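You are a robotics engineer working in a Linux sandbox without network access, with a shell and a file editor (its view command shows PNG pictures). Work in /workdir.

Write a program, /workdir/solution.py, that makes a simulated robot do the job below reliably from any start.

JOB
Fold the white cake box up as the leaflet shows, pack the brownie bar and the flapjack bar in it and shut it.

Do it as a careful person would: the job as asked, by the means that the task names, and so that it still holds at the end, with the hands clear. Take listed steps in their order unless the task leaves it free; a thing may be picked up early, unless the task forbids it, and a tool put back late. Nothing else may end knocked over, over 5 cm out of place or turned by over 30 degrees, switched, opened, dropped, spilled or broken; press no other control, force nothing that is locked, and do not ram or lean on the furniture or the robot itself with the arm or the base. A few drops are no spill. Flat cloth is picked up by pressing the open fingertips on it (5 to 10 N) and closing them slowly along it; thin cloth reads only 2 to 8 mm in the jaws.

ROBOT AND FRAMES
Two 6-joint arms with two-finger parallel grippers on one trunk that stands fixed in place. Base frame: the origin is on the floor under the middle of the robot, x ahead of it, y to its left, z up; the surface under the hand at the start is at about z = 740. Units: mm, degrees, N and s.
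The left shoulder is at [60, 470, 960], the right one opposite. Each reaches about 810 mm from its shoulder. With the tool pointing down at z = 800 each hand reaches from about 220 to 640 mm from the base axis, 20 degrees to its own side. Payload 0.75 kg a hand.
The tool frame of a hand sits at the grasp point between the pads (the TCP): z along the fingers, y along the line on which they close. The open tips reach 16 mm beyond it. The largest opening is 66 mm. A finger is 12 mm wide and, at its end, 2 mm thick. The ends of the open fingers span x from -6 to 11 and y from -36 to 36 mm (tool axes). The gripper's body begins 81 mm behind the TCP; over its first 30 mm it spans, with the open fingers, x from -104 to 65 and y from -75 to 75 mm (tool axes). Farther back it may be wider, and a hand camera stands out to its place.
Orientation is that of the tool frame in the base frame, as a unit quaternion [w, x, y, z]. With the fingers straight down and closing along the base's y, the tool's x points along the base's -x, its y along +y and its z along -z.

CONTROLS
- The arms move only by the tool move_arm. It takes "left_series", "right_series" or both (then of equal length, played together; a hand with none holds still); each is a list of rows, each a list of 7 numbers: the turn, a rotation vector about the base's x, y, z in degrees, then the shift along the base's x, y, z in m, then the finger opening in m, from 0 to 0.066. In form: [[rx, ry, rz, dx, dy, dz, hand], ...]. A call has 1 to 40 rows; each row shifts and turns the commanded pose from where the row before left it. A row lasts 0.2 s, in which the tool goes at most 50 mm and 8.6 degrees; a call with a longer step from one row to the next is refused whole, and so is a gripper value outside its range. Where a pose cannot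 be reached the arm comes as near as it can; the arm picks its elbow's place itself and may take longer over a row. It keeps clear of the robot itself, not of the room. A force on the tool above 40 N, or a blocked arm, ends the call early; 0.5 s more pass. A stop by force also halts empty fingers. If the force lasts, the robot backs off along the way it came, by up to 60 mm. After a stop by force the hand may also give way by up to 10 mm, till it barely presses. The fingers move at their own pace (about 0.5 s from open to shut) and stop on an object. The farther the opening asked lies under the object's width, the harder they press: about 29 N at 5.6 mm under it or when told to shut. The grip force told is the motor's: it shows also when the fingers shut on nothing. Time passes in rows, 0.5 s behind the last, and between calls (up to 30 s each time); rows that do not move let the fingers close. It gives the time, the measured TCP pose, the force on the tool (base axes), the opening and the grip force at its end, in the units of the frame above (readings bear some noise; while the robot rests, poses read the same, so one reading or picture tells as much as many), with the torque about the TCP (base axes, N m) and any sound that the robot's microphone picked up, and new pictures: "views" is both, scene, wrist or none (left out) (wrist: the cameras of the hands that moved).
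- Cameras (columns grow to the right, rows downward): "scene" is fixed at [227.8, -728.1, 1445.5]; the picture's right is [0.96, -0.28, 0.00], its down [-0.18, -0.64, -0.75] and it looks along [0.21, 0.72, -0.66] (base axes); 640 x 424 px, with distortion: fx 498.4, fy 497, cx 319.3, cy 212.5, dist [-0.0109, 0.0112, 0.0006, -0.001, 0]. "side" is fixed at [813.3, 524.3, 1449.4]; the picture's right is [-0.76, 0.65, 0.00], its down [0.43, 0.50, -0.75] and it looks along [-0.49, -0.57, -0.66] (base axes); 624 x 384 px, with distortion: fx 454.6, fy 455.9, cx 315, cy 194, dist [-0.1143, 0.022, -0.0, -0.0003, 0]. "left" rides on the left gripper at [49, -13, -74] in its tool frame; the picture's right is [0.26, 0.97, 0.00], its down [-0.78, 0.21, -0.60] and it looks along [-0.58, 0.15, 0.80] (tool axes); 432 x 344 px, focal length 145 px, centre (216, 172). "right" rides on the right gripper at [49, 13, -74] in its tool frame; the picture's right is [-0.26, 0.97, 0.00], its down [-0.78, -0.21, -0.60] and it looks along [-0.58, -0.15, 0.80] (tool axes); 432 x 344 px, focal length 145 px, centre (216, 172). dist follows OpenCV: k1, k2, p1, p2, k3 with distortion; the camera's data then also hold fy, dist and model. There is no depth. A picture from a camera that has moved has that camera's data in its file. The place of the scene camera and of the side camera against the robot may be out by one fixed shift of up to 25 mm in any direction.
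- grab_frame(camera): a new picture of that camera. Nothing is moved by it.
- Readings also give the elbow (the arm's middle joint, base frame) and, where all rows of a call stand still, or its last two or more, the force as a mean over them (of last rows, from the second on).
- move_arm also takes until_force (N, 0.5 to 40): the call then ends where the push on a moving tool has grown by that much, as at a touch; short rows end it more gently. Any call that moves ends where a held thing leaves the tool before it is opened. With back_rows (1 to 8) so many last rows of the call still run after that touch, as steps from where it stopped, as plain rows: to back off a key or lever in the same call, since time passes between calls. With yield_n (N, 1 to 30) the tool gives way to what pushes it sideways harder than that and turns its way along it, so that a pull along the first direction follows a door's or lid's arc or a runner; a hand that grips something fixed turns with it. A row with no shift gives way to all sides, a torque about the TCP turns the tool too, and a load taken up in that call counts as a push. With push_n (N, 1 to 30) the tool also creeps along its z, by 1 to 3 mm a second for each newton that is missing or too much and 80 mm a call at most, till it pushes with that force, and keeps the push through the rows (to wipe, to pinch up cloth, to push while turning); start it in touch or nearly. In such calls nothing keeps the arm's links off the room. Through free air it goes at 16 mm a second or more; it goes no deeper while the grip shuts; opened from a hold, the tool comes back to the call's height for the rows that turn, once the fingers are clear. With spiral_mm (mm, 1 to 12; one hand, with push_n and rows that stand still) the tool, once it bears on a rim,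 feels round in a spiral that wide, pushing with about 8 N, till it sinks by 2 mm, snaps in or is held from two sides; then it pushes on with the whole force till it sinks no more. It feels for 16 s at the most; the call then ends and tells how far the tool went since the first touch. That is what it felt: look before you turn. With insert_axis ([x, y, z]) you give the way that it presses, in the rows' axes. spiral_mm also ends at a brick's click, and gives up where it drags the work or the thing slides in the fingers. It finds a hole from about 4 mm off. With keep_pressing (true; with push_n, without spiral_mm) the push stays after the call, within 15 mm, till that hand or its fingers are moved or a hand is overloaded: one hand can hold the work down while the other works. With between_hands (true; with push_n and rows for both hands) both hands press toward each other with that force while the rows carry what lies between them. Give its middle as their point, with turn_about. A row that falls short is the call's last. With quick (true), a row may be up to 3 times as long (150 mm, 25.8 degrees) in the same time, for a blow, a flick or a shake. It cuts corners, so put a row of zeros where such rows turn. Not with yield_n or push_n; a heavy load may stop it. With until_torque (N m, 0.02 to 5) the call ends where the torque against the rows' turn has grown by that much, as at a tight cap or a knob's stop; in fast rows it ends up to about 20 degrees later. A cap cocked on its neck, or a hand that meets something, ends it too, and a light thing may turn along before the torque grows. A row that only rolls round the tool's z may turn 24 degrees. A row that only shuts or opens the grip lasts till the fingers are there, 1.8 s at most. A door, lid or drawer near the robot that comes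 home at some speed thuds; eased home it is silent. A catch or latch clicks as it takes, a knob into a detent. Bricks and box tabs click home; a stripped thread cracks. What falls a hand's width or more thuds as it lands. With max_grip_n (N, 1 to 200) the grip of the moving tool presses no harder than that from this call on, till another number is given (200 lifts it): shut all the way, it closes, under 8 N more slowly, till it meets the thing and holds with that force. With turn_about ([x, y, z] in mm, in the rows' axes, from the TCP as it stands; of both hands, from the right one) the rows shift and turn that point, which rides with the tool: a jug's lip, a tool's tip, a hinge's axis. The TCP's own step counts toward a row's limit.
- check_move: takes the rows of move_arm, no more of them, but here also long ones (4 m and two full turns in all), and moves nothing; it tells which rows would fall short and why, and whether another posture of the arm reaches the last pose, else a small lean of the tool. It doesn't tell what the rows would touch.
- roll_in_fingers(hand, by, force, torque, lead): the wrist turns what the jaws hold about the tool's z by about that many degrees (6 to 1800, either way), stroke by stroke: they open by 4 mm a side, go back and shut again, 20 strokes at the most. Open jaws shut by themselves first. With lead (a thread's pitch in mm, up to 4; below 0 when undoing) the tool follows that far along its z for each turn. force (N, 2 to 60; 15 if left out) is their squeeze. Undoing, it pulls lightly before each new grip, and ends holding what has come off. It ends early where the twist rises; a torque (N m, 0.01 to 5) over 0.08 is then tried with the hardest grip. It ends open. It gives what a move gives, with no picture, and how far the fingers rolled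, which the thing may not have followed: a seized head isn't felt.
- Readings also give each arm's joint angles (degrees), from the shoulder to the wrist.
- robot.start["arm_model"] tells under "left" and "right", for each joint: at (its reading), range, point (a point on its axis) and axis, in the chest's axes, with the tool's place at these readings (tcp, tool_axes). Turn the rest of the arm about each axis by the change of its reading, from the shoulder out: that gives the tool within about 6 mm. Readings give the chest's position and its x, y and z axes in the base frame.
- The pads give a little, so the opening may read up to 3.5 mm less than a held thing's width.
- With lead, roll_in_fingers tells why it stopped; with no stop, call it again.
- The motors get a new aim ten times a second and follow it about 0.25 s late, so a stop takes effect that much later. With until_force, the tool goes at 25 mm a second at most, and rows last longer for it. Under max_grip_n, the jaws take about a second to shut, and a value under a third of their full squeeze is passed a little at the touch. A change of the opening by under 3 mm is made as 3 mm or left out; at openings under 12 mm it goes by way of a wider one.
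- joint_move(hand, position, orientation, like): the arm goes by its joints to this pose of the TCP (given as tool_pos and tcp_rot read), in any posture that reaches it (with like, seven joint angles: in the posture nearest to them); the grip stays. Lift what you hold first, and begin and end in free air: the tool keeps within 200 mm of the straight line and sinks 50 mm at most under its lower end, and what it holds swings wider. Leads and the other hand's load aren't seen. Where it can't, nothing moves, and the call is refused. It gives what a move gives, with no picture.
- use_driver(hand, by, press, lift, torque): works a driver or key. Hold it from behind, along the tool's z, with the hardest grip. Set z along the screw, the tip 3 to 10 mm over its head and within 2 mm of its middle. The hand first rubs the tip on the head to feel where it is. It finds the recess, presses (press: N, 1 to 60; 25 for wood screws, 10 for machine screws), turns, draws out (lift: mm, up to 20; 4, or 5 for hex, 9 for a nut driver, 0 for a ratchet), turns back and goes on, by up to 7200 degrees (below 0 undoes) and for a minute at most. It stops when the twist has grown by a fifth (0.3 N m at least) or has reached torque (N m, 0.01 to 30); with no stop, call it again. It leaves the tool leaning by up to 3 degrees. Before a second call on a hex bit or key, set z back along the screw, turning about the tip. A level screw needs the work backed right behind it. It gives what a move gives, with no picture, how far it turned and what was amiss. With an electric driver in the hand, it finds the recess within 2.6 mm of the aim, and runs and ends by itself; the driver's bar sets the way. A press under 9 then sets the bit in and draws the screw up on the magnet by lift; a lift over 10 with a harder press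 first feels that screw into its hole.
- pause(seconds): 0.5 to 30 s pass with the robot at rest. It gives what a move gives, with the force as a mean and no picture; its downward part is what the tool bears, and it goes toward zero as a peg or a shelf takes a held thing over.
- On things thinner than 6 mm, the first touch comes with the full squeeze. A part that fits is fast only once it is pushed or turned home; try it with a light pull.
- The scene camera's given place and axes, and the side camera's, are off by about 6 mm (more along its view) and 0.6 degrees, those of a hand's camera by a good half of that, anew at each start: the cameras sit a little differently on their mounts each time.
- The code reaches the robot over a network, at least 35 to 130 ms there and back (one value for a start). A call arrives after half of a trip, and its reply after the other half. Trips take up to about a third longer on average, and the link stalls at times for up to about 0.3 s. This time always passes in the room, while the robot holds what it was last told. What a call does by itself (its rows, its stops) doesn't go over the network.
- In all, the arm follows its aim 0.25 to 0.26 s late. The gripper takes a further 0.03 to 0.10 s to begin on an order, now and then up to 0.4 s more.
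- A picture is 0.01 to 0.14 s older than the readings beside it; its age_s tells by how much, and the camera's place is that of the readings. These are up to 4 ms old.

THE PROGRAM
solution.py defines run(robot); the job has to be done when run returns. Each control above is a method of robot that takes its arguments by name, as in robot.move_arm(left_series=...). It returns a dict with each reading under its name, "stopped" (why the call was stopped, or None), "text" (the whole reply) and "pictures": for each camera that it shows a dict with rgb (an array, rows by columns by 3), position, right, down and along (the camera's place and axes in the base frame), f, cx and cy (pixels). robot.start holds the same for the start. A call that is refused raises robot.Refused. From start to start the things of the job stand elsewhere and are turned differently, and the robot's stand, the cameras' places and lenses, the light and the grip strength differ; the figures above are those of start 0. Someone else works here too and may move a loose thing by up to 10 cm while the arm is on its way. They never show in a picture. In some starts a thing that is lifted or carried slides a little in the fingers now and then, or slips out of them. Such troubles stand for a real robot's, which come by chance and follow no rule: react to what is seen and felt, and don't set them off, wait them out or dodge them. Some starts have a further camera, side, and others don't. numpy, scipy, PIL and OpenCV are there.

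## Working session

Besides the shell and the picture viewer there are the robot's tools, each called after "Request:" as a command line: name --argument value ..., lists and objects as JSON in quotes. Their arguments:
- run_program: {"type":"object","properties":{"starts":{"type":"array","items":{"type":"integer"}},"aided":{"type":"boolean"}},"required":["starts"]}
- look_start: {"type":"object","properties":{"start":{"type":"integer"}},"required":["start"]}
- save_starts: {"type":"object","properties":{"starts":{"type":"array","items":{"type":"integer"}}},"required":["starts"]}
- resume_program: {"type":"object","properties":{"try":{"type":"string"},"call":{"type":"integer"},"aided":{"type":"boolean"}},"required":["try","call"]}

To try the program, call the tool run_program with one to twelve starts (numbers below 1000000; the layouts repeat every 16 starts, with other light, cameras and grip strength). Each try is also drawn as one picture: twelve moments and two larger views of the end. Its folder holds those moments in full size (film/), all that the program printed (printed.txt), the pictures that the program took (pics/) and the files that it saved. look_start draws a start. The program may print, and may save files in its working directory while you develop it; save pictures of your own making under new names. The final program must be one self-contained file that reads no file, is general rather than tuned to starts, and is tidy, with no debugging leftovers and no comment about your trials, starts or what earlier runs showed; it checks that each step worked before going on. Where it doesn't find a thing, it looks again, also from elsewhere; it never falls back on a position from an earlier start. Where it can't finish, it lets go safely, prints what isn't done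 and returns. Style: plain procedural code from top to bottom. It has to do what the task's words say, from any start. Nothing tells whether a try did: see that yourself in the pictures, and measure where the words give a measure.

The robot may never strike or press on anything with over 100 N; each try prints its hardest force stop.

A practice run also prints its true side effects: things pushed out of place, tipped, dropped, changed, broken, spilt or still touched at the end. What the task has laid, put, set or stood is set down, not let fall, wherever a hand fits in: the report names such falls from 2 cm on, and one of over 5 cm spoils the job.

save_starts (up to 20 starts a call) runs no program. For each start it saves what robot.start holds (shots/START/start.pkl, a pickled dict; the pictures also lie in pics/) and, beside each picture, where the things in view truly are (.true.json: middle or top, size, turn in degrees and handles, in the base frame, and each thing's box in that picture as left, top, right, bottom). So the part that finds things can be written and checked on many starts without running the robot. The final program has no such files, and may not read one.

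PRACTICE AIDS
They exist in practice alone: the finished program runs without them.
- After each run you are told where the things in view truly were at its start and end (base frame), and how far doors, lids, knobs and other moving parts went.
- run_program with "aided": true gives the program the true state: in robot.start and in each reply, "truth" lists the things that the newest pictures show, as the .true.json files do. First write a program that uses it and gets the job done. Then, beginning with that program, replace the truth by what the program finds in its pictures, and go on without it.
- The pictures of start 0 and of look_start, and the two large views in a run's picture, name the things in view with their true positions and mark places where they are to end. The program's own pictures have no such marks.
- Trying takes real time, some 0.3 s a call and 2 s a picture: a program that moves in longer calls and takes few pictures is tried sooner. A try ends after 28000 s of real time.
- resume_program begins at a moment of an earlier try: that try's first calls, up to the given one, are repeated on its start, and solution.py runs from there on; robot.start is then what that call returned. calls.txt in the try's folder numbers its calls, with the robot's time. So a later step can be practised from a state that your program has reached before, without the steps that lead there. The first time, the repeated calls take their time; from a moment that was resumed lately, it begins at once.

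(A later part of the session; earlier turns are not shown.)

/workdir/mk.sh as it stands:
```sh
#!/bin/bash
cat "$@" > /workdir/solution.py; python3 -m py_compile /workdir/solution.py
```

```bash
cd /workdir && ls && cat b.sh d.sh out.sh && cat core.py
```

```text
CAL.pkl
__pycache__
b.sh
ba.py
cal.py
calfix.py
core.py
d.sh
d1.py
dev.py
dr.py
dry.py
exp
fit0.py
fits.pkl
geo.py
half.npy
job1.py
job2.py
job2_old.py
job3.py
job3_old.py
job3_pre.py
job4.py
kin.py
lay.py
lay2.py
leaf.py
lg.py
lib0.py
mk.sh
mont.py
off.py
out.sh
pickposes.py
pics
plot.py
poses.pkl
rect.py
runs
shots
solution.py
st.py
start0
t1.py
t2.py
tips.py
tipsdev.py
top.py
trk.py
trk2.py
trk3.py
trk4.py
v
vis.py
vis_old.py
#!/bin/bash
cd /workdir; ./mk.sh core.py vis.py job[0-9].py dev.py exp/$1.py
#!/bin/bash
cd /workdir; E=$1 python3 dr.py core.py vis.py job[0-9].py d1.py 2>&1 | tail -${2:-20} | cut -c1-125
#!/bin/bash
n=$(ls -d /workdir/runs/* | tail -1 | xargs basename | cut -c1-3); for d in /workdir/runs/${n}_*; do echo "== $d"; if [ -n "$1" ]; then grep -E "$1" $d/out.txt; else cat $d/out.txt; fi; done
import numpy as np
import cv2
from scipy.ndimage import map_coordinates
from scipy.optimize import least_squares
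from scipy.spatial.transform import Rotation

# ---------------------------------------------------------------- geometry

HANDS = ("left", "right")
TABLE = 740.0
TIP = np.array([3.5, 0.0, 16.0])            # middle of the shut fingers' edge, tool frame
JOINTS = [0, 1, 3, 4, 5, 6]                 # the readings list a fixed joint too
STIFFNESS = np.array([200.0, 260, 230, 70, 150, 70])    # N m per radian at each joint
state = {}


class Failed(Exception):
    """A step could not be done."""


def unit(v):
    v = np.asarray(v, float)
    return v / np.linalg.norm(v)


def turn(rotvec):
    return cv2.Rodrigues(np.asarray(rotvec, float))[0]


def rotvec(R):
    return Rotation.from_matrix(R).as_rotvec()


def frame(z, y):
    """Tool axes with the fingers along z, closing as nearly along y as can be."""
    z = unit(z)
    y = unit(y - z * np.dot(y, z))
    return np.column_stack([np.cross(y, z), y, z])


def read_pose(reply, hand):
    w, x, y, z = reply[hand + "_tcp_rot"]
    return np.array(reply[hand + "_tool_pos"], float), Rotation.from_quat([x, y, z, w]).as_matrix()


# ---------------------------------------------------------------- arm model

def forward(arm, q):
    """TCP, tool axes, joint points and joint axes at the joint angles q."""
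    R, t, points, axes = np.eye(3), np.zeros(3), np.empty((6, 3)), np.empty((6, 3))
    for i in range(6):
        points[i], axes[i] = R @ arm["point"][i] + t, R @ arm["axis"][i]
        R = R @ turn(arm["axis"][i] * (q[i] - arm["at"][i]))
        t = points[i] - R @ arm["point"][i]
    return R @ arm["tcp"] + t, R @ arm["axes"], points, axes


def inverse(arm, p, R, q):
    """Joint angles near q for a pose, and the distance that is left."""
    q = q.copy()
    for _ in range(40):
        p0, R0, points, axes = forward(arm, q)
        error = np.concatenate([p - p0, 200 * cv2.Rodrigues(R @ R0.T)[0].ravel()])
        if np.abs(error).max() < 0.01:
            break
        J = np.vstack([np.cross(axes, p0 - points).T, 200 * axes.T])
        step = np.linalg.solve(J.T @ J + np.eye(6), J.T @ error)
        q = np.clip(q + step * min(1, 0.4 / (np.abs(step).max() + 1e-12)), *arm["range"].T)
    return q, np.linalg.norm(error)


def gravity(arm, q):
    """Rough torque of the arm's own weight at each joint, N m."""
    p, R, points, axes = forward(arm, q)
    masses = ((1, 0.8, 0.3 * points[1] + 0.7 * points[2]), (2, 0.32, (points[2] + points[3]) / 2),
              (3, 0.41, 0.3 * points[3] + 0.7 * points[4]), (4, 0.12, (points[4] + points[5]) / 2),
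              (5, 0.6, p + R @ [-20, 0, -105]))
    torque = np.zeros(6)
    for last, mass, at in masses:
        lever = at - points[:last + 1]
        torque[:last + 1] += 0.00981 * mass * (axes[:last + 1, 1] * lever[:, 0] - axes[:last + 1, 0] * lever[:, 1])
    return torque


def true_pose(arm, q, cal=None):
    """Where the TCP really is at the joint readings q.  cal: joint zeros, tilt and shift of the foot, camera mount."""
    cal = arm["cal"] if cal is None else cal
    p, R = forward(arm, q + np.radians(cal[:6]))[:2]
    tilt, foot = turn(np.radians(cal[6:9])), arm["point"][1]
    return foot + tilt @ (p - foot) + cal[9:12], tilt @ R


def joints_for(arm, p, R, q):
    """Joint readings at which the TCP really has this pose."""
    cal = arm["cal"]
    tilt, foot, zero = turn(np.radians(cal[6:9])), arm["point"][1], np.radians(cal[:6])
    q, left = inverse(arm, foot + tilt.T @ (p - foot - cal[9:12]), tilt.T @ R, q + zero)
    return q - zero, left


def take_readings(reply):
    for hand in HANDS:
        arm = state[hand]
        if hand + "_tool_pos" in reply:
            q = np.radians(np.array(reply[hand + "_joint angles"])[JOINTS])
            p, R = read_pose(reply, hand)
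            for _ in range(2):
                p0, R0, points, axes = forward(arm, q)
                J = np.vstack([np.cross(axes, p0 - points).T, 80 * axes.T])
                q = q + np.linalg.solve(J.T @ J + 1500 * np.eye(6), J.T @ np.r_[p - p0, 80 * rotvec(R @ R0.T)])
            arm["q"], arm["width"] = q, reply[hand + "_width"]
            arm["force"] = np.array(reply[hand + "_wrist_force"])
    return reply


def set_up(robot):
    state.clear()
    state.update(robot=robot, folds={})
    start = robot.start
    chest, axes = np.array(start["chest position"], float), np.array(start["chest axes"], float)
    for hand in HANDS:
        model = start["arm_model"][hand]
        state[hand] = {
            "at": np.radians(np.array(model["at"])[JOINTS]),
            "range": np.radians(np.array(model["range"])[JOINTS]),
            "point": np.array(model["point"])[JOINTS] + [0, 0, round(chest[2])],
            "axis": np.array([unit(a) for a in np.array(model["axis"])[JOINTS]]),
            "tcp": np.array(model["tcp"]) + [0, 0, round(chest[2])],
            "axes": Rotation.from_matrix(np.array(model["tool_axes"]).T).as_matrix(),
            "cal": np.zeros(18),
            "lead": np.zeros((2, 6)),
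            "push": np.zeros(3),
            "astray": False,
            "opening": float(start[hand + "_width"])}
    take_readings(start)
    for hand in HANDS:
        arm = state[hand]
        arm["aim"] = arm["q"] + dead_band(arm, arm["q"]).mean(0)
        arm["goal"] = true_pose(arm, arm["q"])


# ---------------------------------------------------------------- motion

def dead_band(arm, q):
    """How far the command has to lead each joint to move it down (row 0) and up (row 1)."""
    torque = gravity(arm, q)
    sag = -torque * [0, 0.21, 0.12, 0.5, 0.1, 0]
    friction = np.array([0.18, 0.45 + 0.1 * abs(torque[1]), 0.55, 0.2, 0.27, 0.25])
    return np.radians([sag - friction, sag + friction]) + arm["lead"]


def interpolate(hand, way, step, degrees):
    """Short steps from the hand's last goal through waypoints (position, axes, opening[, force of the fingertips])."""
    arm = state[hand]
    (p0, R0), w0, f0, poses = arm["goal"], arm["opening"], arm["push"], []
    for p, R, w, *force in way:
        p, R, w = p0 if p is None else np.asarray(p, float), R0 if R is None else R, w0 if w is None else w
        f = np.asarray(force[0], float) if force else np.zeros(3)
        rv = rotvec(R @ R0.T)
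        a, b = p0 + R0 @ TIP, p + R @ TIP
        n = int(max(np.linalg.norm(b - a) / step, np.degrees(np.linalg.norm(rv)) / degrees, np.linalg.norm(f - f0) / 8)) + 1
        for t in np.arange(1, n + 1) / n:
            Rt = turn(rv * t) @ R0
            poses.append((a + t * (b - a) - Rt @ TIP, Rt, w, f0 + t * (f - f0)))
        p0, R0, w0, f0 = p, R, w, f
    return poses


def force_lead(arm, q, force):
    """How far the command has to lead each joint for the fingertips to push with this force."""
    p, R, points, axes = forward(arm, q)
    return np.cross(axes, p + R @ TIP - points) @ force / 1000 / STIFFNESS


def rows_for(hand, poses):
    """move_arm rows that lead the joints through the poses, with their friction fed forward."""
    arm = state[hand]
    q, at, aim, rows = arm["q"], arm["q"].copy(), arm["aim"].copy(), []
    p0, R0 = forward(arm, aim)[:2]
    way, push = np.zeros(6), arm["push"]
    for p, R, w, force in poses:
        q, left = joints_for(arm, p, R, q)
        if left > 3:
            raise Failed("the %s hand can't reach %s" % (hand, np.round(p)))
        band = dead_band(arm, q) + force_lead(arm, q, force)
        moved = np.abs(q - at) > np.radians([0.04, 0.05, 0.08, 0.15, 0.1, 0.2])
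        urged = np.where(moved, q - at, force_lead(arm, q, force - push))
        driven = np.abs(urged) > 0.0006
        way = np.where(driven, np.sign(urged), way)
        at, push = np.where(moved, q, at), force
        aim = np.where(driven, q + np.where(way > 0, band[1], band[0]), np.clip(aim, at + band[0], at + band[1]))
        p1, R1 = forward(arm, aim)[:2]
        rv = np.degrees(rotvec(R1 @ R0.T))
        n = int(max(np.linalg.norm(p1 - p0) / 48, np.linalg.norm(rv) / 8.4)) + 1
        rows += [[*(rv / n).tolist(), *((p1 - p0) / n / 1000).tolist(), min(66.0, max(0.0, float(w))) / 1000]] * n
        p0, R0 = p1, R1
    return rows, {"aim": aim, "wanted": q, "way": way, "goal": poses[-1][:2], "opening": poses[-1][2],
                  "push": poses[-1][3]}


def move(left=None, right=None, step=25.0, degrees=6.0, free=True, **options):
    """Move the hands through their waypoints; in free air the friction estimate learns from the result."""
    series, plans = {}, {}
    for hand, way in (("left", left), ("right", right)):
        if way is not None:
            way = [way] if isinstance(way, tuple) else way
            series[hand], plans[hand] = rows_for(hand, interpolate(hand, way, step, degrees))
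    count = max(len(rows) for rows in series.values()) + 1
    for hand, rows in series.items():
        rows += [[0.0] * 6 + [rows[-1][6]]] * (count - len(rows))
    views = options.pop("views", None)
    for first in range(0, count, 40):
        if views and first + 40 >= count:
            options["views"] = views
        reply = take_readings(state["robot"].move_arm(
            **{hand + "_series": rows[first:first + 40] for hand, rows in series.items()}, **options))
        if reply["stopped"]:
            break
    for hand, plan in plans.items():
        arm = state[hand]
        arm.update(plan)
        if free and arm["astray"]:
            arm["aim"], arm["astray"] = arm["aim"] + arm["q"] - plan["wanted"], False
        elif free and not reply["stopped"]:
            miss = np.clip(plan["wanted"] - arm["q"], -0.03, 0.03)
            arm["lead"] += miss * np.where(plan["way"] == [[-1], [1]], 0.8, 0.4) * (plan["way"] != 0)
    if reply["stopped"]:
        for arm in (state[hand] for hand in HANDS):
            arm.update(aim=arm["q"].copy(), goal=true_pose(arm, arm["q"]), push=np.zeros(3), astray=True)
    return reply


def bear(hand, force):
    """Let the fingertips, where they now touch, push with this force."""
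    arm = state[hand]
    lead = force_lead(arm, arm["q"], force)
    band = dead_band(arm, arm["q"])
    aim = arm["q"] + lead + band.mean(0) + np.clip(lead / 0.003, -1, 1) * (band[1] - band[0]) / 2
    (p0, R0), (p1, R1) = forward(arm, arm["aim"])[:2], forward(arm, aim)[:2]
    row = [*(np.degrees(rotvec(R1 @ R0.T)) / 4).tolist(), *((p1 - p0) / 4000).tolist(), arm["opening"] / 1000]
    take_readings(state["robot"].move_arm(**{hand + "_series": [row] * 4}))
    arm["aim"], arm["goal"], arm["push"] = aim, true_pose(arm, arm["q"]), np.asarray(force, float)


def tip_of(hand):
    p, R = true_pose(state[hand], state[hand]["q"])
    return p + R @ TIP


def miss_of(hand):
    p, R = state[hand]["goal"]
    return tip_of(hand) - (p + R @ TIP)


def settle(*hands, within=1.2, tries=4):
    """Repeat the last goal till the fingertips are on it."""
    for _ in range(tries):
        off = [hand for hand in hands if np.linalg.norm(miss_of(hand)) > within]
        if not off:
            break
        move(**{hand: (None, None, None) for hand in off})


def posture(hand, pose):
    """Joint angles for a pose with the wrist bent the usual way, or None if it is out of reach."""
    arm = state[hand]
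    for roll in (0.0, 2.0, -2.0):
        q, left = joints_for(arm, *pose[:2], np.array([0.9, 0.4, 1.3, 0.0, 1.0, roll]))
        if left < 0.5 and q[4] > 0.15 and q[2] > 0.3 and abs(q[3]) < 2.4 and abs(q[5]) < 2.95:
            return q
    return None


def swing(hand, pose, start=None):
    """Waypoints that take the arm to a pose by its joints."""
    arm = state[hand]
    q0 = joints_for(arm, *(start or arm["goal"])[:2], arm["q"])[0]
    q1 = posture(hand, pose)
    if q1 is None:
        raise Failed("the %s hand can't reach %s" % (hand, np.round(pose[0])))
    count = int(np.abs(q1 - q0).max() / 0.1) + 1
    return [(*true_pose(arm, q0 + (q1 - q0) * (i + 1) / count), pose[2]) for i in range(count)]


def raised(pose, height):
    """The pose with its fingertips at least this high over the table."""
    p, R = pose[:2]
    return p + [0, 0, max(0.0, TABLE + height - (p + R @ TIP)[2])], R, pose[2] if len(pose) > 2 else None


def travel(hand, pose, height=110.0, **options):
    """Go up to a safe height, across, and down to the pose."""
    up = raised(state[hand]["goal"], height)
    return move(**{hand: [up] + swing(hand, raised(pose, height), up) + [pose]}, step=35, degrees=8, **options)
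```

```bash
cd /workdir && cat job1.py job2.py
```

```text
# ---------------------------------------------------------------- poses and looks

SIDES_POSE = np.array([390.0, -100.0, 0.0])     # where the box lies while each part of it is folded
FRONT_POSE = np.array([390.0, -20.0, 0.0])
BASE = (0.0, 0.0, 0.0)
DOWN, ALONG_X, ALONG_Y = np.array([0, 0, -1.0]), np.array([1.0, 0, 0]), np.array([0, 1.0, 0])
# Fingertips, finger direction and closing direction of the right hand's calibration poses.
SURVEY = [((330, -180, 90), (0.2, 0.8, -1), (0, 1, 0)), ((420, -220, 130), (-0.5, 0.7, -1), (1, 0, 0)),
          ((400, -80, 100), (0, 0, -1), (1, 0, 0)), ((330, 20, 90), (0.4, -0.2, -1), (1, 1, 0)),
          ((370, -160, 100), (-0.5, -0.5, -1), (-1, 0, 0)), ((420, -80, 160), (-0.5, 0.7, -1), (-1, -1, 0)),
          ((380, 20, 160), (0.6, 0.4, -1), (-1, -1, 0)), ((350, -190, 160), (0.6, -0.6, -1), (-1, -1, 0))]


def at(tip, z, y, opening=0.0, finger=0, on=None):
    """A waypoint with the fingertips (or the one on this side of the jaws) at a point of the box frame."""
    origin, axes = place_of(state["box"] if on is None else on)
    R = axes @ frame(z, np.asarray(y, float))
    return origin + axes @ tip - R @ (TIP + [0, finger * opening / 2, 0]), R, opening


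def mirrored(hand, tip, z, y):
    """A pose given for the right hand, as it is for this hand."""
    flip = np.array([1, 1 if hand == "right" else -1, 1])
    return flip * tip, flip * z, flip * y * flip[1]


def rest(*hands, **options):
    """Take hands up and aside, where their cameras overlook the table."""
    ways = {}
    for hand in hands:
        up = raised(state[hand]["goal"], 130)
        ways[hand] = [up] + swing(hand, at(*mirrored(hand, (330, -300, 230), (0, 0.15, -1), ALONG_Y), 66, on=BASE), up)
    return move(**ways, step=35, degrees=8, **options)


def look(*cameras):
    return [view for camera in cameras for view in views_in(state["robot"].grab_frame(camera=camera))]


def grip(hand, opening, force=200):
    state[hand]["opening"] = opening
    rows = [[0.0] * 6 + [opening / 1000]] * 2
    return take_readings(state["robot"].move_arm(**{hand + "_series": rows}, max_grip_n=force))[hand + "_width"]


def calibrate(poses):
    """Find the flat blank, and the errors of the arms and cameras from pictures of it."""
    for _ in range(3):
        overview = views_in(rest(*HANDS, views="both"))
        views = []
        for hand in HANDS:
            for pose in poses:
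                views += views_in(move(**{hand: swing(hand, at(*mirrored(hand, *pose), 66, on=(0, -30, 0)))},
                                       step=35, degrees=8, views="wrist"))
            overview += views_in(rest(hand, views="wrist"))
        score, state["box"] = search_blank(overview + views)
        fit_box(overview, (20, 14, 9, 5), calibrate=True)
        agreeing = fit_box(overview + views, (20, 14, 9, 5, 3, 3), calibrate=True)
        for hand in HANDS:
            state[hand]["goal"] = true_pose(state[hand], state[hand]["q"])
        note("calibrate", score, agreeing, overview + views)
        if np.sum(agreeing < 25) <= len(agreeing) // 5:
            return
    raise Failed("the flat box isn't seen clearly")


def locate_blank(views):
    """Measure the flat blank's pose again; search for it if it isn't where it was."""
    if fit_box(views, (12, 7, 4, 3)).sum() < 60 * len(views):
        views = views + look("scene", *HANDS)
        state["box"] = search_blank(views)[1]
        if fit_box(views, (12, 7, 4, 3)).sum() < 150:
            raise Failed("the flat box isn't seen")


# ---------------------------------------------------------------- the bars

BARS = ("brownie", "flapjack")
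BAR_GRIP = 4.0      # N, well under what dents cake


def find_bar(name):
    """Pose of a bar, seen from the resting hands or else from over the table's left half."""
    views = views_in(rest(*HANDS, views="both"))
    for tip in ((400, 200, 200), (450, 50, 200), None):
        score, pose = search_bar(views, name)
        if score > 0.45:
            return pose
        if tip:
            views = views_in(travel("left", at(tip, (0.2, -0.3, -1), ALONG_Y, 66, on=BASE), 180, views="both"))
    raise Failed("the %s bar isn't seen" % name)


def over_bar(pose, height, lean, opening=66):
    """Waypoint of the left hand across a bar, with a lean across and along it."""
    return at((0, 0, height), (lean[0], -lean[1], -1), ALONG_X, opening, on=pose)


def plan_carry(pose, goals):
    """The way round and the lean with which the left hand reaches a bar and one of the goals."""
    for lean in [(across, along) for across in (0, 0.12, -0.12) for along in (0, 0.3, 0.55, 0.85)]:
        options = []
        for source in (pose, pose + [0, 0, 180]):
            for goal in goals:
                q = [posture("left", over_bar(place, height, lean)) for place in (source, goal) for height in (5, 70)]
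                if all(angles is not None and angles[2] > 0.4 for angles in q):
                    options.append((abs(q[0][5] - 0.5) + abs(q[2][5] - 0.5), source, goal))
        if options:
            return (*min(options, key=lambda option: option[0])[1:], lean)
    return None


def carry_bar(name, pose, goals, floor=0.0, clearance=10.0):
    """Pick a bar up lightly with the left hand and set it down at a goal.  False if it got away."""
    for _ in range(4):
        plan = plan_carry(pose, goals)
        if plan is None:
            return False
        pose, goal, lean = plan
        hover = over_bar(pose, 36, lean)
        if np.linalg.norm(hover[0] - state["left"]["goal"][0]) > 40:
            travel("left", hover, 90)
        score, seen = search_bar(views_in(move(left=swing("left", hover), views="wrist")), name, pose)
        note("bar", name, score, pose, seen, lean)
        if score < 0.4:
            return False
        seen[2] = pose[2] + (seen[2] - pose[2] + 90) % 180 - 90
        shift, pose = np.abs(seen - pose), seen
        if shift.max() < 8:
            break
    else:
        return False
    move(left=over_bar(pose, 28, lean))
    settle("left", within=2)
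    move(left=over_bar(pose, 8, lean), step=8)
    width = grip("left", 0, BAR_GRIP)
    note("gripped", width)
    if abs(width - BAR[0]) < 6:
        height = 8 + floor + clearance
        up = over_bar(pose, height, lean, 0)
        way = [up] + [raised(step, height) for step in swing("left", over_bar(goal, height, lean, 0), up)]
        move(left=way, step=20)
        settle("left", within=2)
        if abs(state["left"]["width"] - BAR[0]) < 6:
            move(left=over_bar(goal, 7 + floor, lean, 0), step=6, free=False)
    held = abs(state["left"]["width"] - BAR[0]) < 6
    note("set down", state["left"]["width"])
    grip("left", 55 if floor else 66)
    move(left=raised(state["left"]["goal"], 80), step=12)
    return held


def clear_bars():
    """Put the bars that lie where the box will be worked on aside, as far as the left hand reaches them."""
    for _ in range(6):
        views = views_in(rest(*HANDS, views="both"))
        bars = {}
        for name in BARS:
            score, pose = search_bar(views, name)
            bars[name] = pose if score > 0.45 else find_bar(name)
        for name, other in (BARS, BARS[::-1]):
            pose = bars[name]
            nearest = pose[1] - np.abs(place_of(pose)[1][1, :2]) @ BAR[:2] / 2
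            spots = [np.array([x, 290.0, 0.0]) for x in (480, 330, 405) if np.hypot(*(bars[other][:2] - [x, 290])) > 120]
            goals = [spot + [0, 0, yaw] for spot in spots[:1] for yaw in (0, 45, 90)]
            if nearest < FRONT_POSE[1] + 240 and plan_carry(pose, goals):
                carry_bar(name, pose, goals)
                break
        else:
            return


# ---------------------------------------------------------------- sliding the box

def slide(goal, spots):
    """Press the shut fingers on spots of the card and slide it to a pose."""
    leans = {"left": (0.3, -0.6, -1), "right": (0, 0.1, -1)}

    def fingers(pose, height, force=(0, 0, 0)):
        origin, axes = place_of(pose)
        return {hand: (*at(origin + axes @ [*spot, height] - [0, 0, TABLE], leans[hand], ALONG_Y, on=BASE), force)
                for hand, spot in spots.items()}

    start = state["box"].copy()
    for hand, pose in fingers(start, 30).items():
        travel(hand, pose)
    locate_blank(look(*spots))
    if np.abs(state["box"] - start).max() > 10:
        return
    start = state["box"].copy()
    move(**fingers(start, 12), step=8)
    move(**fingers(start, 2), step=5, free=False)
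    count = int(max(np.linalg.norm((goal - start)[:2]) / 12, abs(goal[2] - start[2]) / 4)) + 1
    drag = 4 * unit([*(goal - start)[:2], 1])
    path = [fingers(start + (goal - start) * i / count, 2, drag * (i > 0) + 10 * DOWN) for i in range(count + 1)]
    move(**{hand: [poses[hand] for poses in path + [fingers(goal, 3), fingers(goal, 12)]] for hand in spots}, free=False)
    note("slid", *spots)
    state["box"] = goal.copy()
    locate_blank(views_in(move(**fingers(goal, 70), step=15, views="both")))


def bring_blank():
    """Slide the flat blank to the work pose, with the bars out of its way."""
    for _ in range(6):
        clear_bars()
        locate_blank(look("scene", *HANDS))
        off = SIDES_POSE - state["box"]
        note("blank", off)
        if np.abs(off[:2]).max() < 10 and abs(off[2]) < 3:
            return
        origin, axes = place_of(state["box"])
        beyond = np.hypot(*((origin + axes @ [0, 50, 0])[:2] - state["left"]["point"][1][:2])) - 660
        if beyond > 0:
            slide(state["box"] + [*unit(off[:2]) * (beyond + 30), 0], {"right": (0, -180)})
        else:
            slide(SIDES_POSE, {"left": (0, 50), "right": (0, -180)})
    raise Failed("the flat box doesn't slide to where both hands reach it")

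# ---------------------------------------------------------------- folding

HOLD = 20.0     # N with which one hand keeps the card in place


def hold(hand, spot, z, y, toward=(0, 0), force=HOLD):
    """Press the shut fingertips on a spot of the flat card, leaning a little toward where the other hand will push from."""
    travel(hand, at((*spot, 16), z, y))
    settle(hand, within=2, tries=2)
    move(**{hand: at((*spot, 2), z, y)}, step=4, free=False)
    note("touch", hand)
    bear(hand, place_of(state["box"])[1] @ [6 * toward[0], 6 * toward[1], -force])
    note("press", hand)


def pad_by(hinge, outward, y, opening=66):
    """Waypoints for the pad of an open hand beside a flat flap: by distance outward from its hinge, height and push."""
    outward = np.array([*outward, 0.0])

    def pad(distance, height, push=(0, 0), tilt=5.0):
        pose = at([*hinge, height] + distance * outward, DOWN - np.tan(np.radians(tilt)) * outward, y, opening, np.sign(outward @ y))
        return *pose, place_of(state["box"])[1] @ (push[0] * outward - push[1] * DOWN)

    return pad


def break_crease(hand, hinge, outward, y, length, angle=42.0, pin=6.0, squeeze=12.0, extra=0.0):
    """Pin the card beside a crease with one fingertip, take the flat flap's edge on the other pad, and tip the hand."""
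    outward = np.array([*outward, 0.0])

    def fingers(tipped, height, opening, press=0.0, width=None):
        z = DOWN + np.tan(np.radians(tipped - 2.4)) * outward
        pose = at([*hinge, height] - pin * outward, z, y, width or opening, -np.sign(outward @ y))
        return *pose[:2], opening, press * DOWN

    def pinch(tipped):
        width = length + pin * np.cos(np.radians(tipped))
        return fingers(tipped, 2, width - 7, 22 + extra, width)

    wide = min(66.0, length + pin + 3)
    travel(hand, fingers(0, 14, wide), 75)
    settle(hand)
    move(**{hand: [fingers(0, 2, wide), fingers(0, 2, wide, 22)]}, step=4, free=False)
    note("pinned", hand)
    move(**{hand: [pinch(0)] * 4}, free=False, max_grip_n=squeeze)
    note("edge", hand)
    move(**{hand: [pinch(a) for a in np.linspace(3, angle, 10)]}, free=False, views="both")
    note("tipped", hand)
    move(**{hand: [fingers(angle, 3, wide - 2, 4), fingers(angle, 10, wide)]}, step=8, free=False, max_grip_n=200)
    move(**{hand: fingers(angle / 2, 60, 66)}, step=15, views="both")
    note("off", hand)


def dwell(seconds=7.0):
    """Keep a crease bent for a while, so that it sets."""
    take_readings(state["robot"].pause(seconds=seconds))


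def fold_over(hand, pad, length, angle, push=4.0):
    """Catch the lifted edge of a flap on the pad, lead it over to an angle and let the crease set there."""
    def over(a, push):
        c, s = np.cos(np.radians(a)), np.sin(np.radians(a))
        return pad((length - 9) * c + 1.5 * s, 1.5 + (length - 9) * s - 1.5 * c, (-push * s, push * c))

    travel(hand, pad(length + 8, 14), 75)
    move(**{hand: [pad(length + 8, 1), pad(length - 2, 1)]}, step=8, free=False)
    move(**{hand: [over(a, 0) for a in (10, 25, 45, 70)] + [over(105, 2), over(125, 3), over(140, 4), over(angle - 8, push)]}, step=5, free=False)
    dwell(2)
    move(**{hand: over(angle, push)}, step=2, free=False)
    dwell()
    tell("over", hand, pic=True)
    move(**{hand: [over(135, 0), over(100, 0), pad(25, length + 15)]}, step=10, views="both")
    note("free", hand)


def raise_sides(first=True):
    if first:
        for side in (-1, 1):
            break_crease("right", (side * 81.5, -55), (side, 0), -ALONG_X, 53.5, 40, extra=12 * (side > 0))
            need("RS" if side < 0 else "LS", 5)
            state["folds"]["side", side] = 16
            locate_box(("side", side))
        rest("right")
        hold("left", (0, 35), (0.1, -0.65, -1), -ALONG_X)
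        locate_box()
    for side in (-1, 1):
        fold_over("right", pad_by((side * 81.5, -55), (side, 0), ALONG_X), 53.5, 158, 7)
        state["folds"].update({("side", side): 92, ("ear", side, 1): -30, ("ear", side, -1): -30})
        locate_box(("side", side), ("ear", side, 1), ("ear", side, -1))
        need("RS" if side < 0 else "LS", 78)


def locate_box(*creases):
    agreeing = fit_box(look("scene", *HANDS), (14, 8, 4, 3), creases)
    note("located", agreeing)
```

```bash
cd /workdir && cat job3.py job4.py dev.py exp/e22.py exp/e24.py
```

```text
def let_go(hand):
    """Take the push off the fingertips, then draw them straight back."""
    bear(hand, np.zeros(3))
    p, R = state[hand]["goal"]
    move(**{hand: [(p + [0, 0, 8], R, None), (p + [0, 0, 30] - 60 * R[:, 2], R, None)]}, step=12)


def fold_ear(hand, side, end, angle):
    """Sweep an ear round with the inner finger, well past square, while the outer finger backs the side wall."""
    def fingers(inner, outer, along, height, lean=0.8):
        z = (-0.012 * max(0, inner - 105) * (side < 0), -lean * end, -1)
        return at((side * (inner + outer) / 2, end * (83.2 + along), height), z, -end * ALONG_X, outer - inner)

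    def sweep(a, outer=0, lean=0.8):
        across, along = 45 * np.sin(np.radians(a)), 45 * np.cos(np.radians(a))
        inner = 82.7 - across + 1.5 * np.sign(along)
        return fingers(inner, max(inner, outer), along + 7, 13 + across * (0.12 if a <= 90 else 0.08), lean)

    start = 96 + 60 * np.sin(np.radians(-min(0, state["folds"]["ear", side, end])))
    travel(hand, fingers(start, start, 95, 45), 90)
    locate_box(("side", side))
    move(**{hand: [fingers(start, start, 72, 15), fingers(start, start, 46, 13)]}, step=10)
    move(**{hand: [sweep(-10), sweep(10), sweep(30, 70), sweep(50, 90), sweep(70, 94), sweep(88, 93, 0.55)]}, step=8, free=False, views="both")
    note("square", hand)
    move(**{hand: [sweep(105, 88, 0.3), sweep(120, 85, 0.3), sweep(135, 85, 0.3), sweep(angle, 85, 0.3)]}, step=6, free=False)
    dwell()
    tell("set", hand, pic=True)
    move(**{hand: [fingers(inner, 85, -30, 15, 0.3) for inner in (47, 38, 29, 20)] + [fingers(17, 82, -30, 15, 0.3)] * 2}, free=False)
    move(**{hand: [fingers(22, 88, -33, 25, 0.3), fingers(24, 90, -30, 75, 0.3)]}, step=15, views="both")
    note("off", hand)
    state["folds"]["ear", side, end] = 88


def drag(hand, goal):
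    """Draw the box to a place with the hand that holds it down."""
    shift = np.array([*(goal - state["box"])[:2], 0])
    p, R = state[hand]["goal"]
    force = 8 * unit(shift) + 20 * DOWN
    move(**{hand: [(p, R, None, force), (p + shift, R, None, force), (p + shift, R, None, 20 * DOWN)]}, step=10, free=False)
    note("dragged", hand)
    state["box"] = state["box"] + [*(tip_of(hand) - p - R @ TIP)[:2], 0]
    let_go(hand)
    rest(hand)
    locate_box()


def fold_ears():
    let_go("left")
    hold("left", (0, 100), (0.1, -0.65, -1), -ALONG_X)
    for side in (1, -1):
        fold_ear("right", side, -1, 149)
    rest("right")
    check("back_ears")
    drag("left", FRONT_POSE)
    hold("right", (0, -25), (0, 0.65, -1), ALONG_X)
    check("front_pose")
    for side in (1, -1):
        fold_ear("left", side, 1, 149)


def jaws(lower, upper, push=(0, 0)):
    """Waypoint of the left hand with its two fingertips at these (Y, Z) in the middle of the box."""
    across = np.subtract(lower, upper)
    pose = at((0, *np.add(lower, upper) / 2), (0, across[1], -across[0]), (0, *across), np.linalg.norm(across))
    return *pose, place_of(state["box"])[1] @ [0, *push]


def fold_front():
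    locate_box()
    break_crease("left", (0, 146.3), (0, 1), ALONG_Y, 52.5, 36, pin=4.5)
    locate_box()
    raise_front()
    need("FW", 20)
    check("raised")
    roll_front()


def raise_front():
    pad = pad_by((0, 86.7), (0, 1), ALONG_Y, 52)
    move(left=[pad(125, 25, tilt=45), pad(122, 2, tilt=45)], step=10, free=False)
    move(left=[pad(104, 1, tilt=45), pad(100, 12, tilt=45)], step=6, free=False, views="both")
    note("under", "left")
    for arc in (((93, 25), (90, 40)), ((88, 55), (88, 70), (88, 85), (88, 95))):
        move(left=[pad(r * np.cos(np.radians(a)), r * np.sin(np.radians(a)), tilt=45) for r, a in arc], step=10, free=False, views="both")
        note("up", "left")
    dwell(3)
    move(left=[pad(40, 85, tilt=45), pad(90, 90, tilt=45), pad(125, 90, tilt=45)], step=15, views="both")
    note("free", "left")


def roll_front():
    def tip(angle, opening, tilt=48):
        angle, tilt = np.radians([angle, tilt])
        upper = np.array([86.7 + 94 * np.cos(angle), 1.5 + 94 * np.sin(angle)])
        return jaws(upper + max(opening, 0.1) * np.array([np.cos(tilt), -np.sin(tilt)]), upper)

    move(left=[jaws((205.1, 69.9), (205, 70)), jaws((185.1, 54.9), (185, 55))], step=15)
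    move(left=[tip(angle, opening) for angle, opening in ((35, 0), (55, 15), (70, 35), (85, 55))], step=10, free=False, views="both")
    note("upright", "left")
    for lower, upper in (((110, 55), (68, 95)), ((98, 46), (52, 85)), ((95, 38), (42, 70)), ((94, 30), (38, 52)), ((93, 22), (43, 32)), ((92, 14), (56, 17)), ((90, 11), (71, 11))):
        move(left=jaws(lower, upper), step=6, degrees=4, free=False, views="both")
        note("roll", "left")
    grip("left", 4)
    tell("pinch", "left", pic=True)
    grip("left", 30)
    tell("open", "left", pic=True)

# ---------------------------------------------------------------- development helpers
import pickle, time
np.set_printoptions(precision=1, suppress=True, linewidth=250)
OUT = open('out.txt', 'w'); LOG = []; NCALL = [0]; TRUTH = {}; STRICT = [2]
def say(*a):
    OUT.write(' '.join(f'{x:.2f}' if isinstance(x, (float, np.floating)) else str(x) for x in a) + '\n'); OUT.flush()
def truth(r):
    t = r.get('truth', [])
    if isinstance(t, dict): t = t['things']
    return {a['name'].replace('white cake box ', '').replace('white cake ', ''): a for a in t}
SHORT = {'right side': 'RS', 'left side': 'LS', 'right front ear': 'RFE', 'left front ear': 'LFE', 'right back ear': 'RBE', 'left back ear': 'LBE', 'front wall': 'FW', 'wall top': 'WT', 'inner wall': 'IW', 'back wall': 'BW', 'lid': 'LID', 'right lid wing': 'RW', 'left lid wing': 'LW', 'lid flap': 'LF'}
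def angles(r):
    t = truth(r); b = t.get('box', {}); TRUTH.update(t)
    c = np.r_[b['centre'][:2], (b['yaw'] + 360) % 360 - 180] - state.get('box', 0) if b else ''
    return f"dbox {c}{' tilt %s' % b['tilt'] if b.get('tilt') else ''} " + changed(t)
class Spy:
    def __init__(s, robot): s.robot = robot; s.start = robot.start; s.Refused = robot.Refused
    def __getattr__(s, n):
        def f(**k):
            r = getattr(s.robot, n)(**k); NCALL[0] += 1
            if r.get('pictures'): LOG.append((NCALL[0], r, {h: state[h]['q'].copy() for h in HANDS}, state.get('box'))); TRUTH.update(truth(r))
            if r.get('stopped'):
                say('  STOP', NCALL[0], r['stopped'][:90])
                if STRICT[0]: STRICT[0] -= 1
                if not STRICT[0]: raise Failed('stop')
            for l in r.get('text', '').split('\n'):
                if 'sound' in l or 'click' in l or 'short' in l: say('  TEXT', NCALL[0], l[:200])
            s.last = r
            return r
        return f
def to_box(p): o, B = place_of(state['box']); return B.T @ (p - o)
def tell(tag, *hands, pic=False):
    r = state['robot'].grab_frame(camera='scene') if pic else state['robot'].last; B = place_of(state['box'])[1]
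    say(f"#{NCALL[0]} {tag}", *[f"{h[0].upper()} tip={to_box(tip_of(h))} miss={B.T @ miss_of(h)} F={(B.T @ state[h]['force']).round()} w={state[h]['width']:.0f}" for h in hands], angles(r) if r.get('pictures') else '')
def note(tag, *a):
    if tag == 'calibrate':
        tell('calibrate'); say('   ', a[0], a[1], state['box'])
        for h in HANDS:
            V = [v for v in a[2] if v['name'] == h]; t = find_fingertips(V)
            say('   ', h, state[h]['cal'], None if t is None else (t - fingertip_pixels(V[0], state[h]['cal'])).ravel())
    elif tag == 'located': say(f'#{NCALL[0]} located', a[0], state['box'], est(), '| true', angles({'truth': list(TRUTH.values())}))
    elif tag == 'slid': tell(tag, *a)
    elif tag == 'blank': tell(f'blank {a[0]}')
    elif a and all(isinstance(x, str) and x in HANDS for x in a): tell(tag, *a)
    else: say(f'#{NCALL[0]}', tag, *a)
def dump():
    pickle.dump(LOG, open('log.pkl', 'wb'))
    pickle.dump((NCALL[0], {k: v for k, v in state.items() if k != 'robot'}), open('cp_end.pkl', 'wb'))
def check(name):
    pickle.dump((NCALL[0], {k: v for k, v in state.items() if k != 'robot'}), open(f'cp_{name}.pkl', 'wb')); say('CHECKPOINT', name, NCALL[0])
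def resume(robot, path):
    robot = Spy(robot); NCALL[0], d = pickle.load(open('/workdir/runs/' + path, 'rb'))
    state.update(d); [(state[h].setdefault('astray', False), state[h].setdefault('push', np.zeros(3))) for h in HANDS]; state.setdefault('folds', {}); state['robot'] = robot; robot.last = robot.start
    return robot
def find_fingertips(views):
    """Pixels of the two open fingertips in a hand's camera, or None: the corners that stay dark in all its pictures."""
    light = np.max([view["rgb"].mean(2) for view in views], 0)
    tips = []
    for column, row in np.round(fingertip_pixels(views[0], np.zeros(18))).astype(int):
        window = cv2.resize(light[row - 20:row + 20, column - 20:column + 20], None, fx=5, fy=5)
        dark, ground = np.percentile(window, 2), np.percentile(window[:60], 5)
        if ground < dark + 30:
            return None
        rows, columns = np.nonzero(window < (dark + ground) / 2)
        lean = 0.6 * np.sign(column - views[0]["cx"] + 10)
        first = np.argmin(rows + lean * columns)
        tips.append([column - 20.4 + columns[first] / 5, row - 20.4 + rows[first] / 5])
    return np.array(tips)


def fingertip_pixels(view, cal):
    mount = view["place"] + cal[-6:-3], turn(np.radians(cal[-3:])) @ view["axes"]
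    return project(view, FINGER_CORNERS, mount)


FINGER_CORNERS = np.array([[8.5, -33.0, 16.0], [8.5, 33.0, 16.0]])
NAME = {'RS': ('side', -1), 'LS': ('side', 1), 'RFE': ('ear', -1, 1), 'LFE': ('ear', 1, 1), 'RBE': ('ear', -1, -1), 'LBE': ('ear', 1, -1), 'FW': 'front', 'WT': 'top', 'IW': 'inner', 'BW': 'back', 'LID': 'lid', 'RW': ('wing', -1), 'LW': ('wing', 1), 'LF': 'flap'}
def est(): return ' '.join(f"{s}={state['folds'][n]:.0f}" for s, n in NAME.items() if n in state['folds'])
def need(s, least):
    k = [k for k in SHORT if SHORT[k] == s][0]
    if TRUTH[k]['now'] < least: raise Failed(f'{s} only {TRUTH[k]["now"]}')
SHOWN = {}
def changed(t):
    out = [(s, t[k]['now']) for k, s in SHORT.items() if k in t and abs(t[k]['now'] - SHOWN.get(s, 0)) > 0.9]; SHOWN.update(out)
    return ' '.join(f'{s}={a:.0f}' for s, a in out)
def run(robot):
    robot=Spy(robot); set_up(robot)
    try:
        calibrate(SURVEY[::2]); bring_blank(); calibrate(SURVEY); check('cal')
        raise_sides(); check('sides'); fold_ears(); check('ears')
    except Failed as e: say('FAILED',e)
    finally: dump()
POSE=FRONT_POSE
def run(robot):
    robot=resume(robot,'046_start13/cp_ears.pkl'); STRICT[0]=2
    try:
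        fold_front()
    except Failed as e: say('FAILED',e)
    finally: dump()
```

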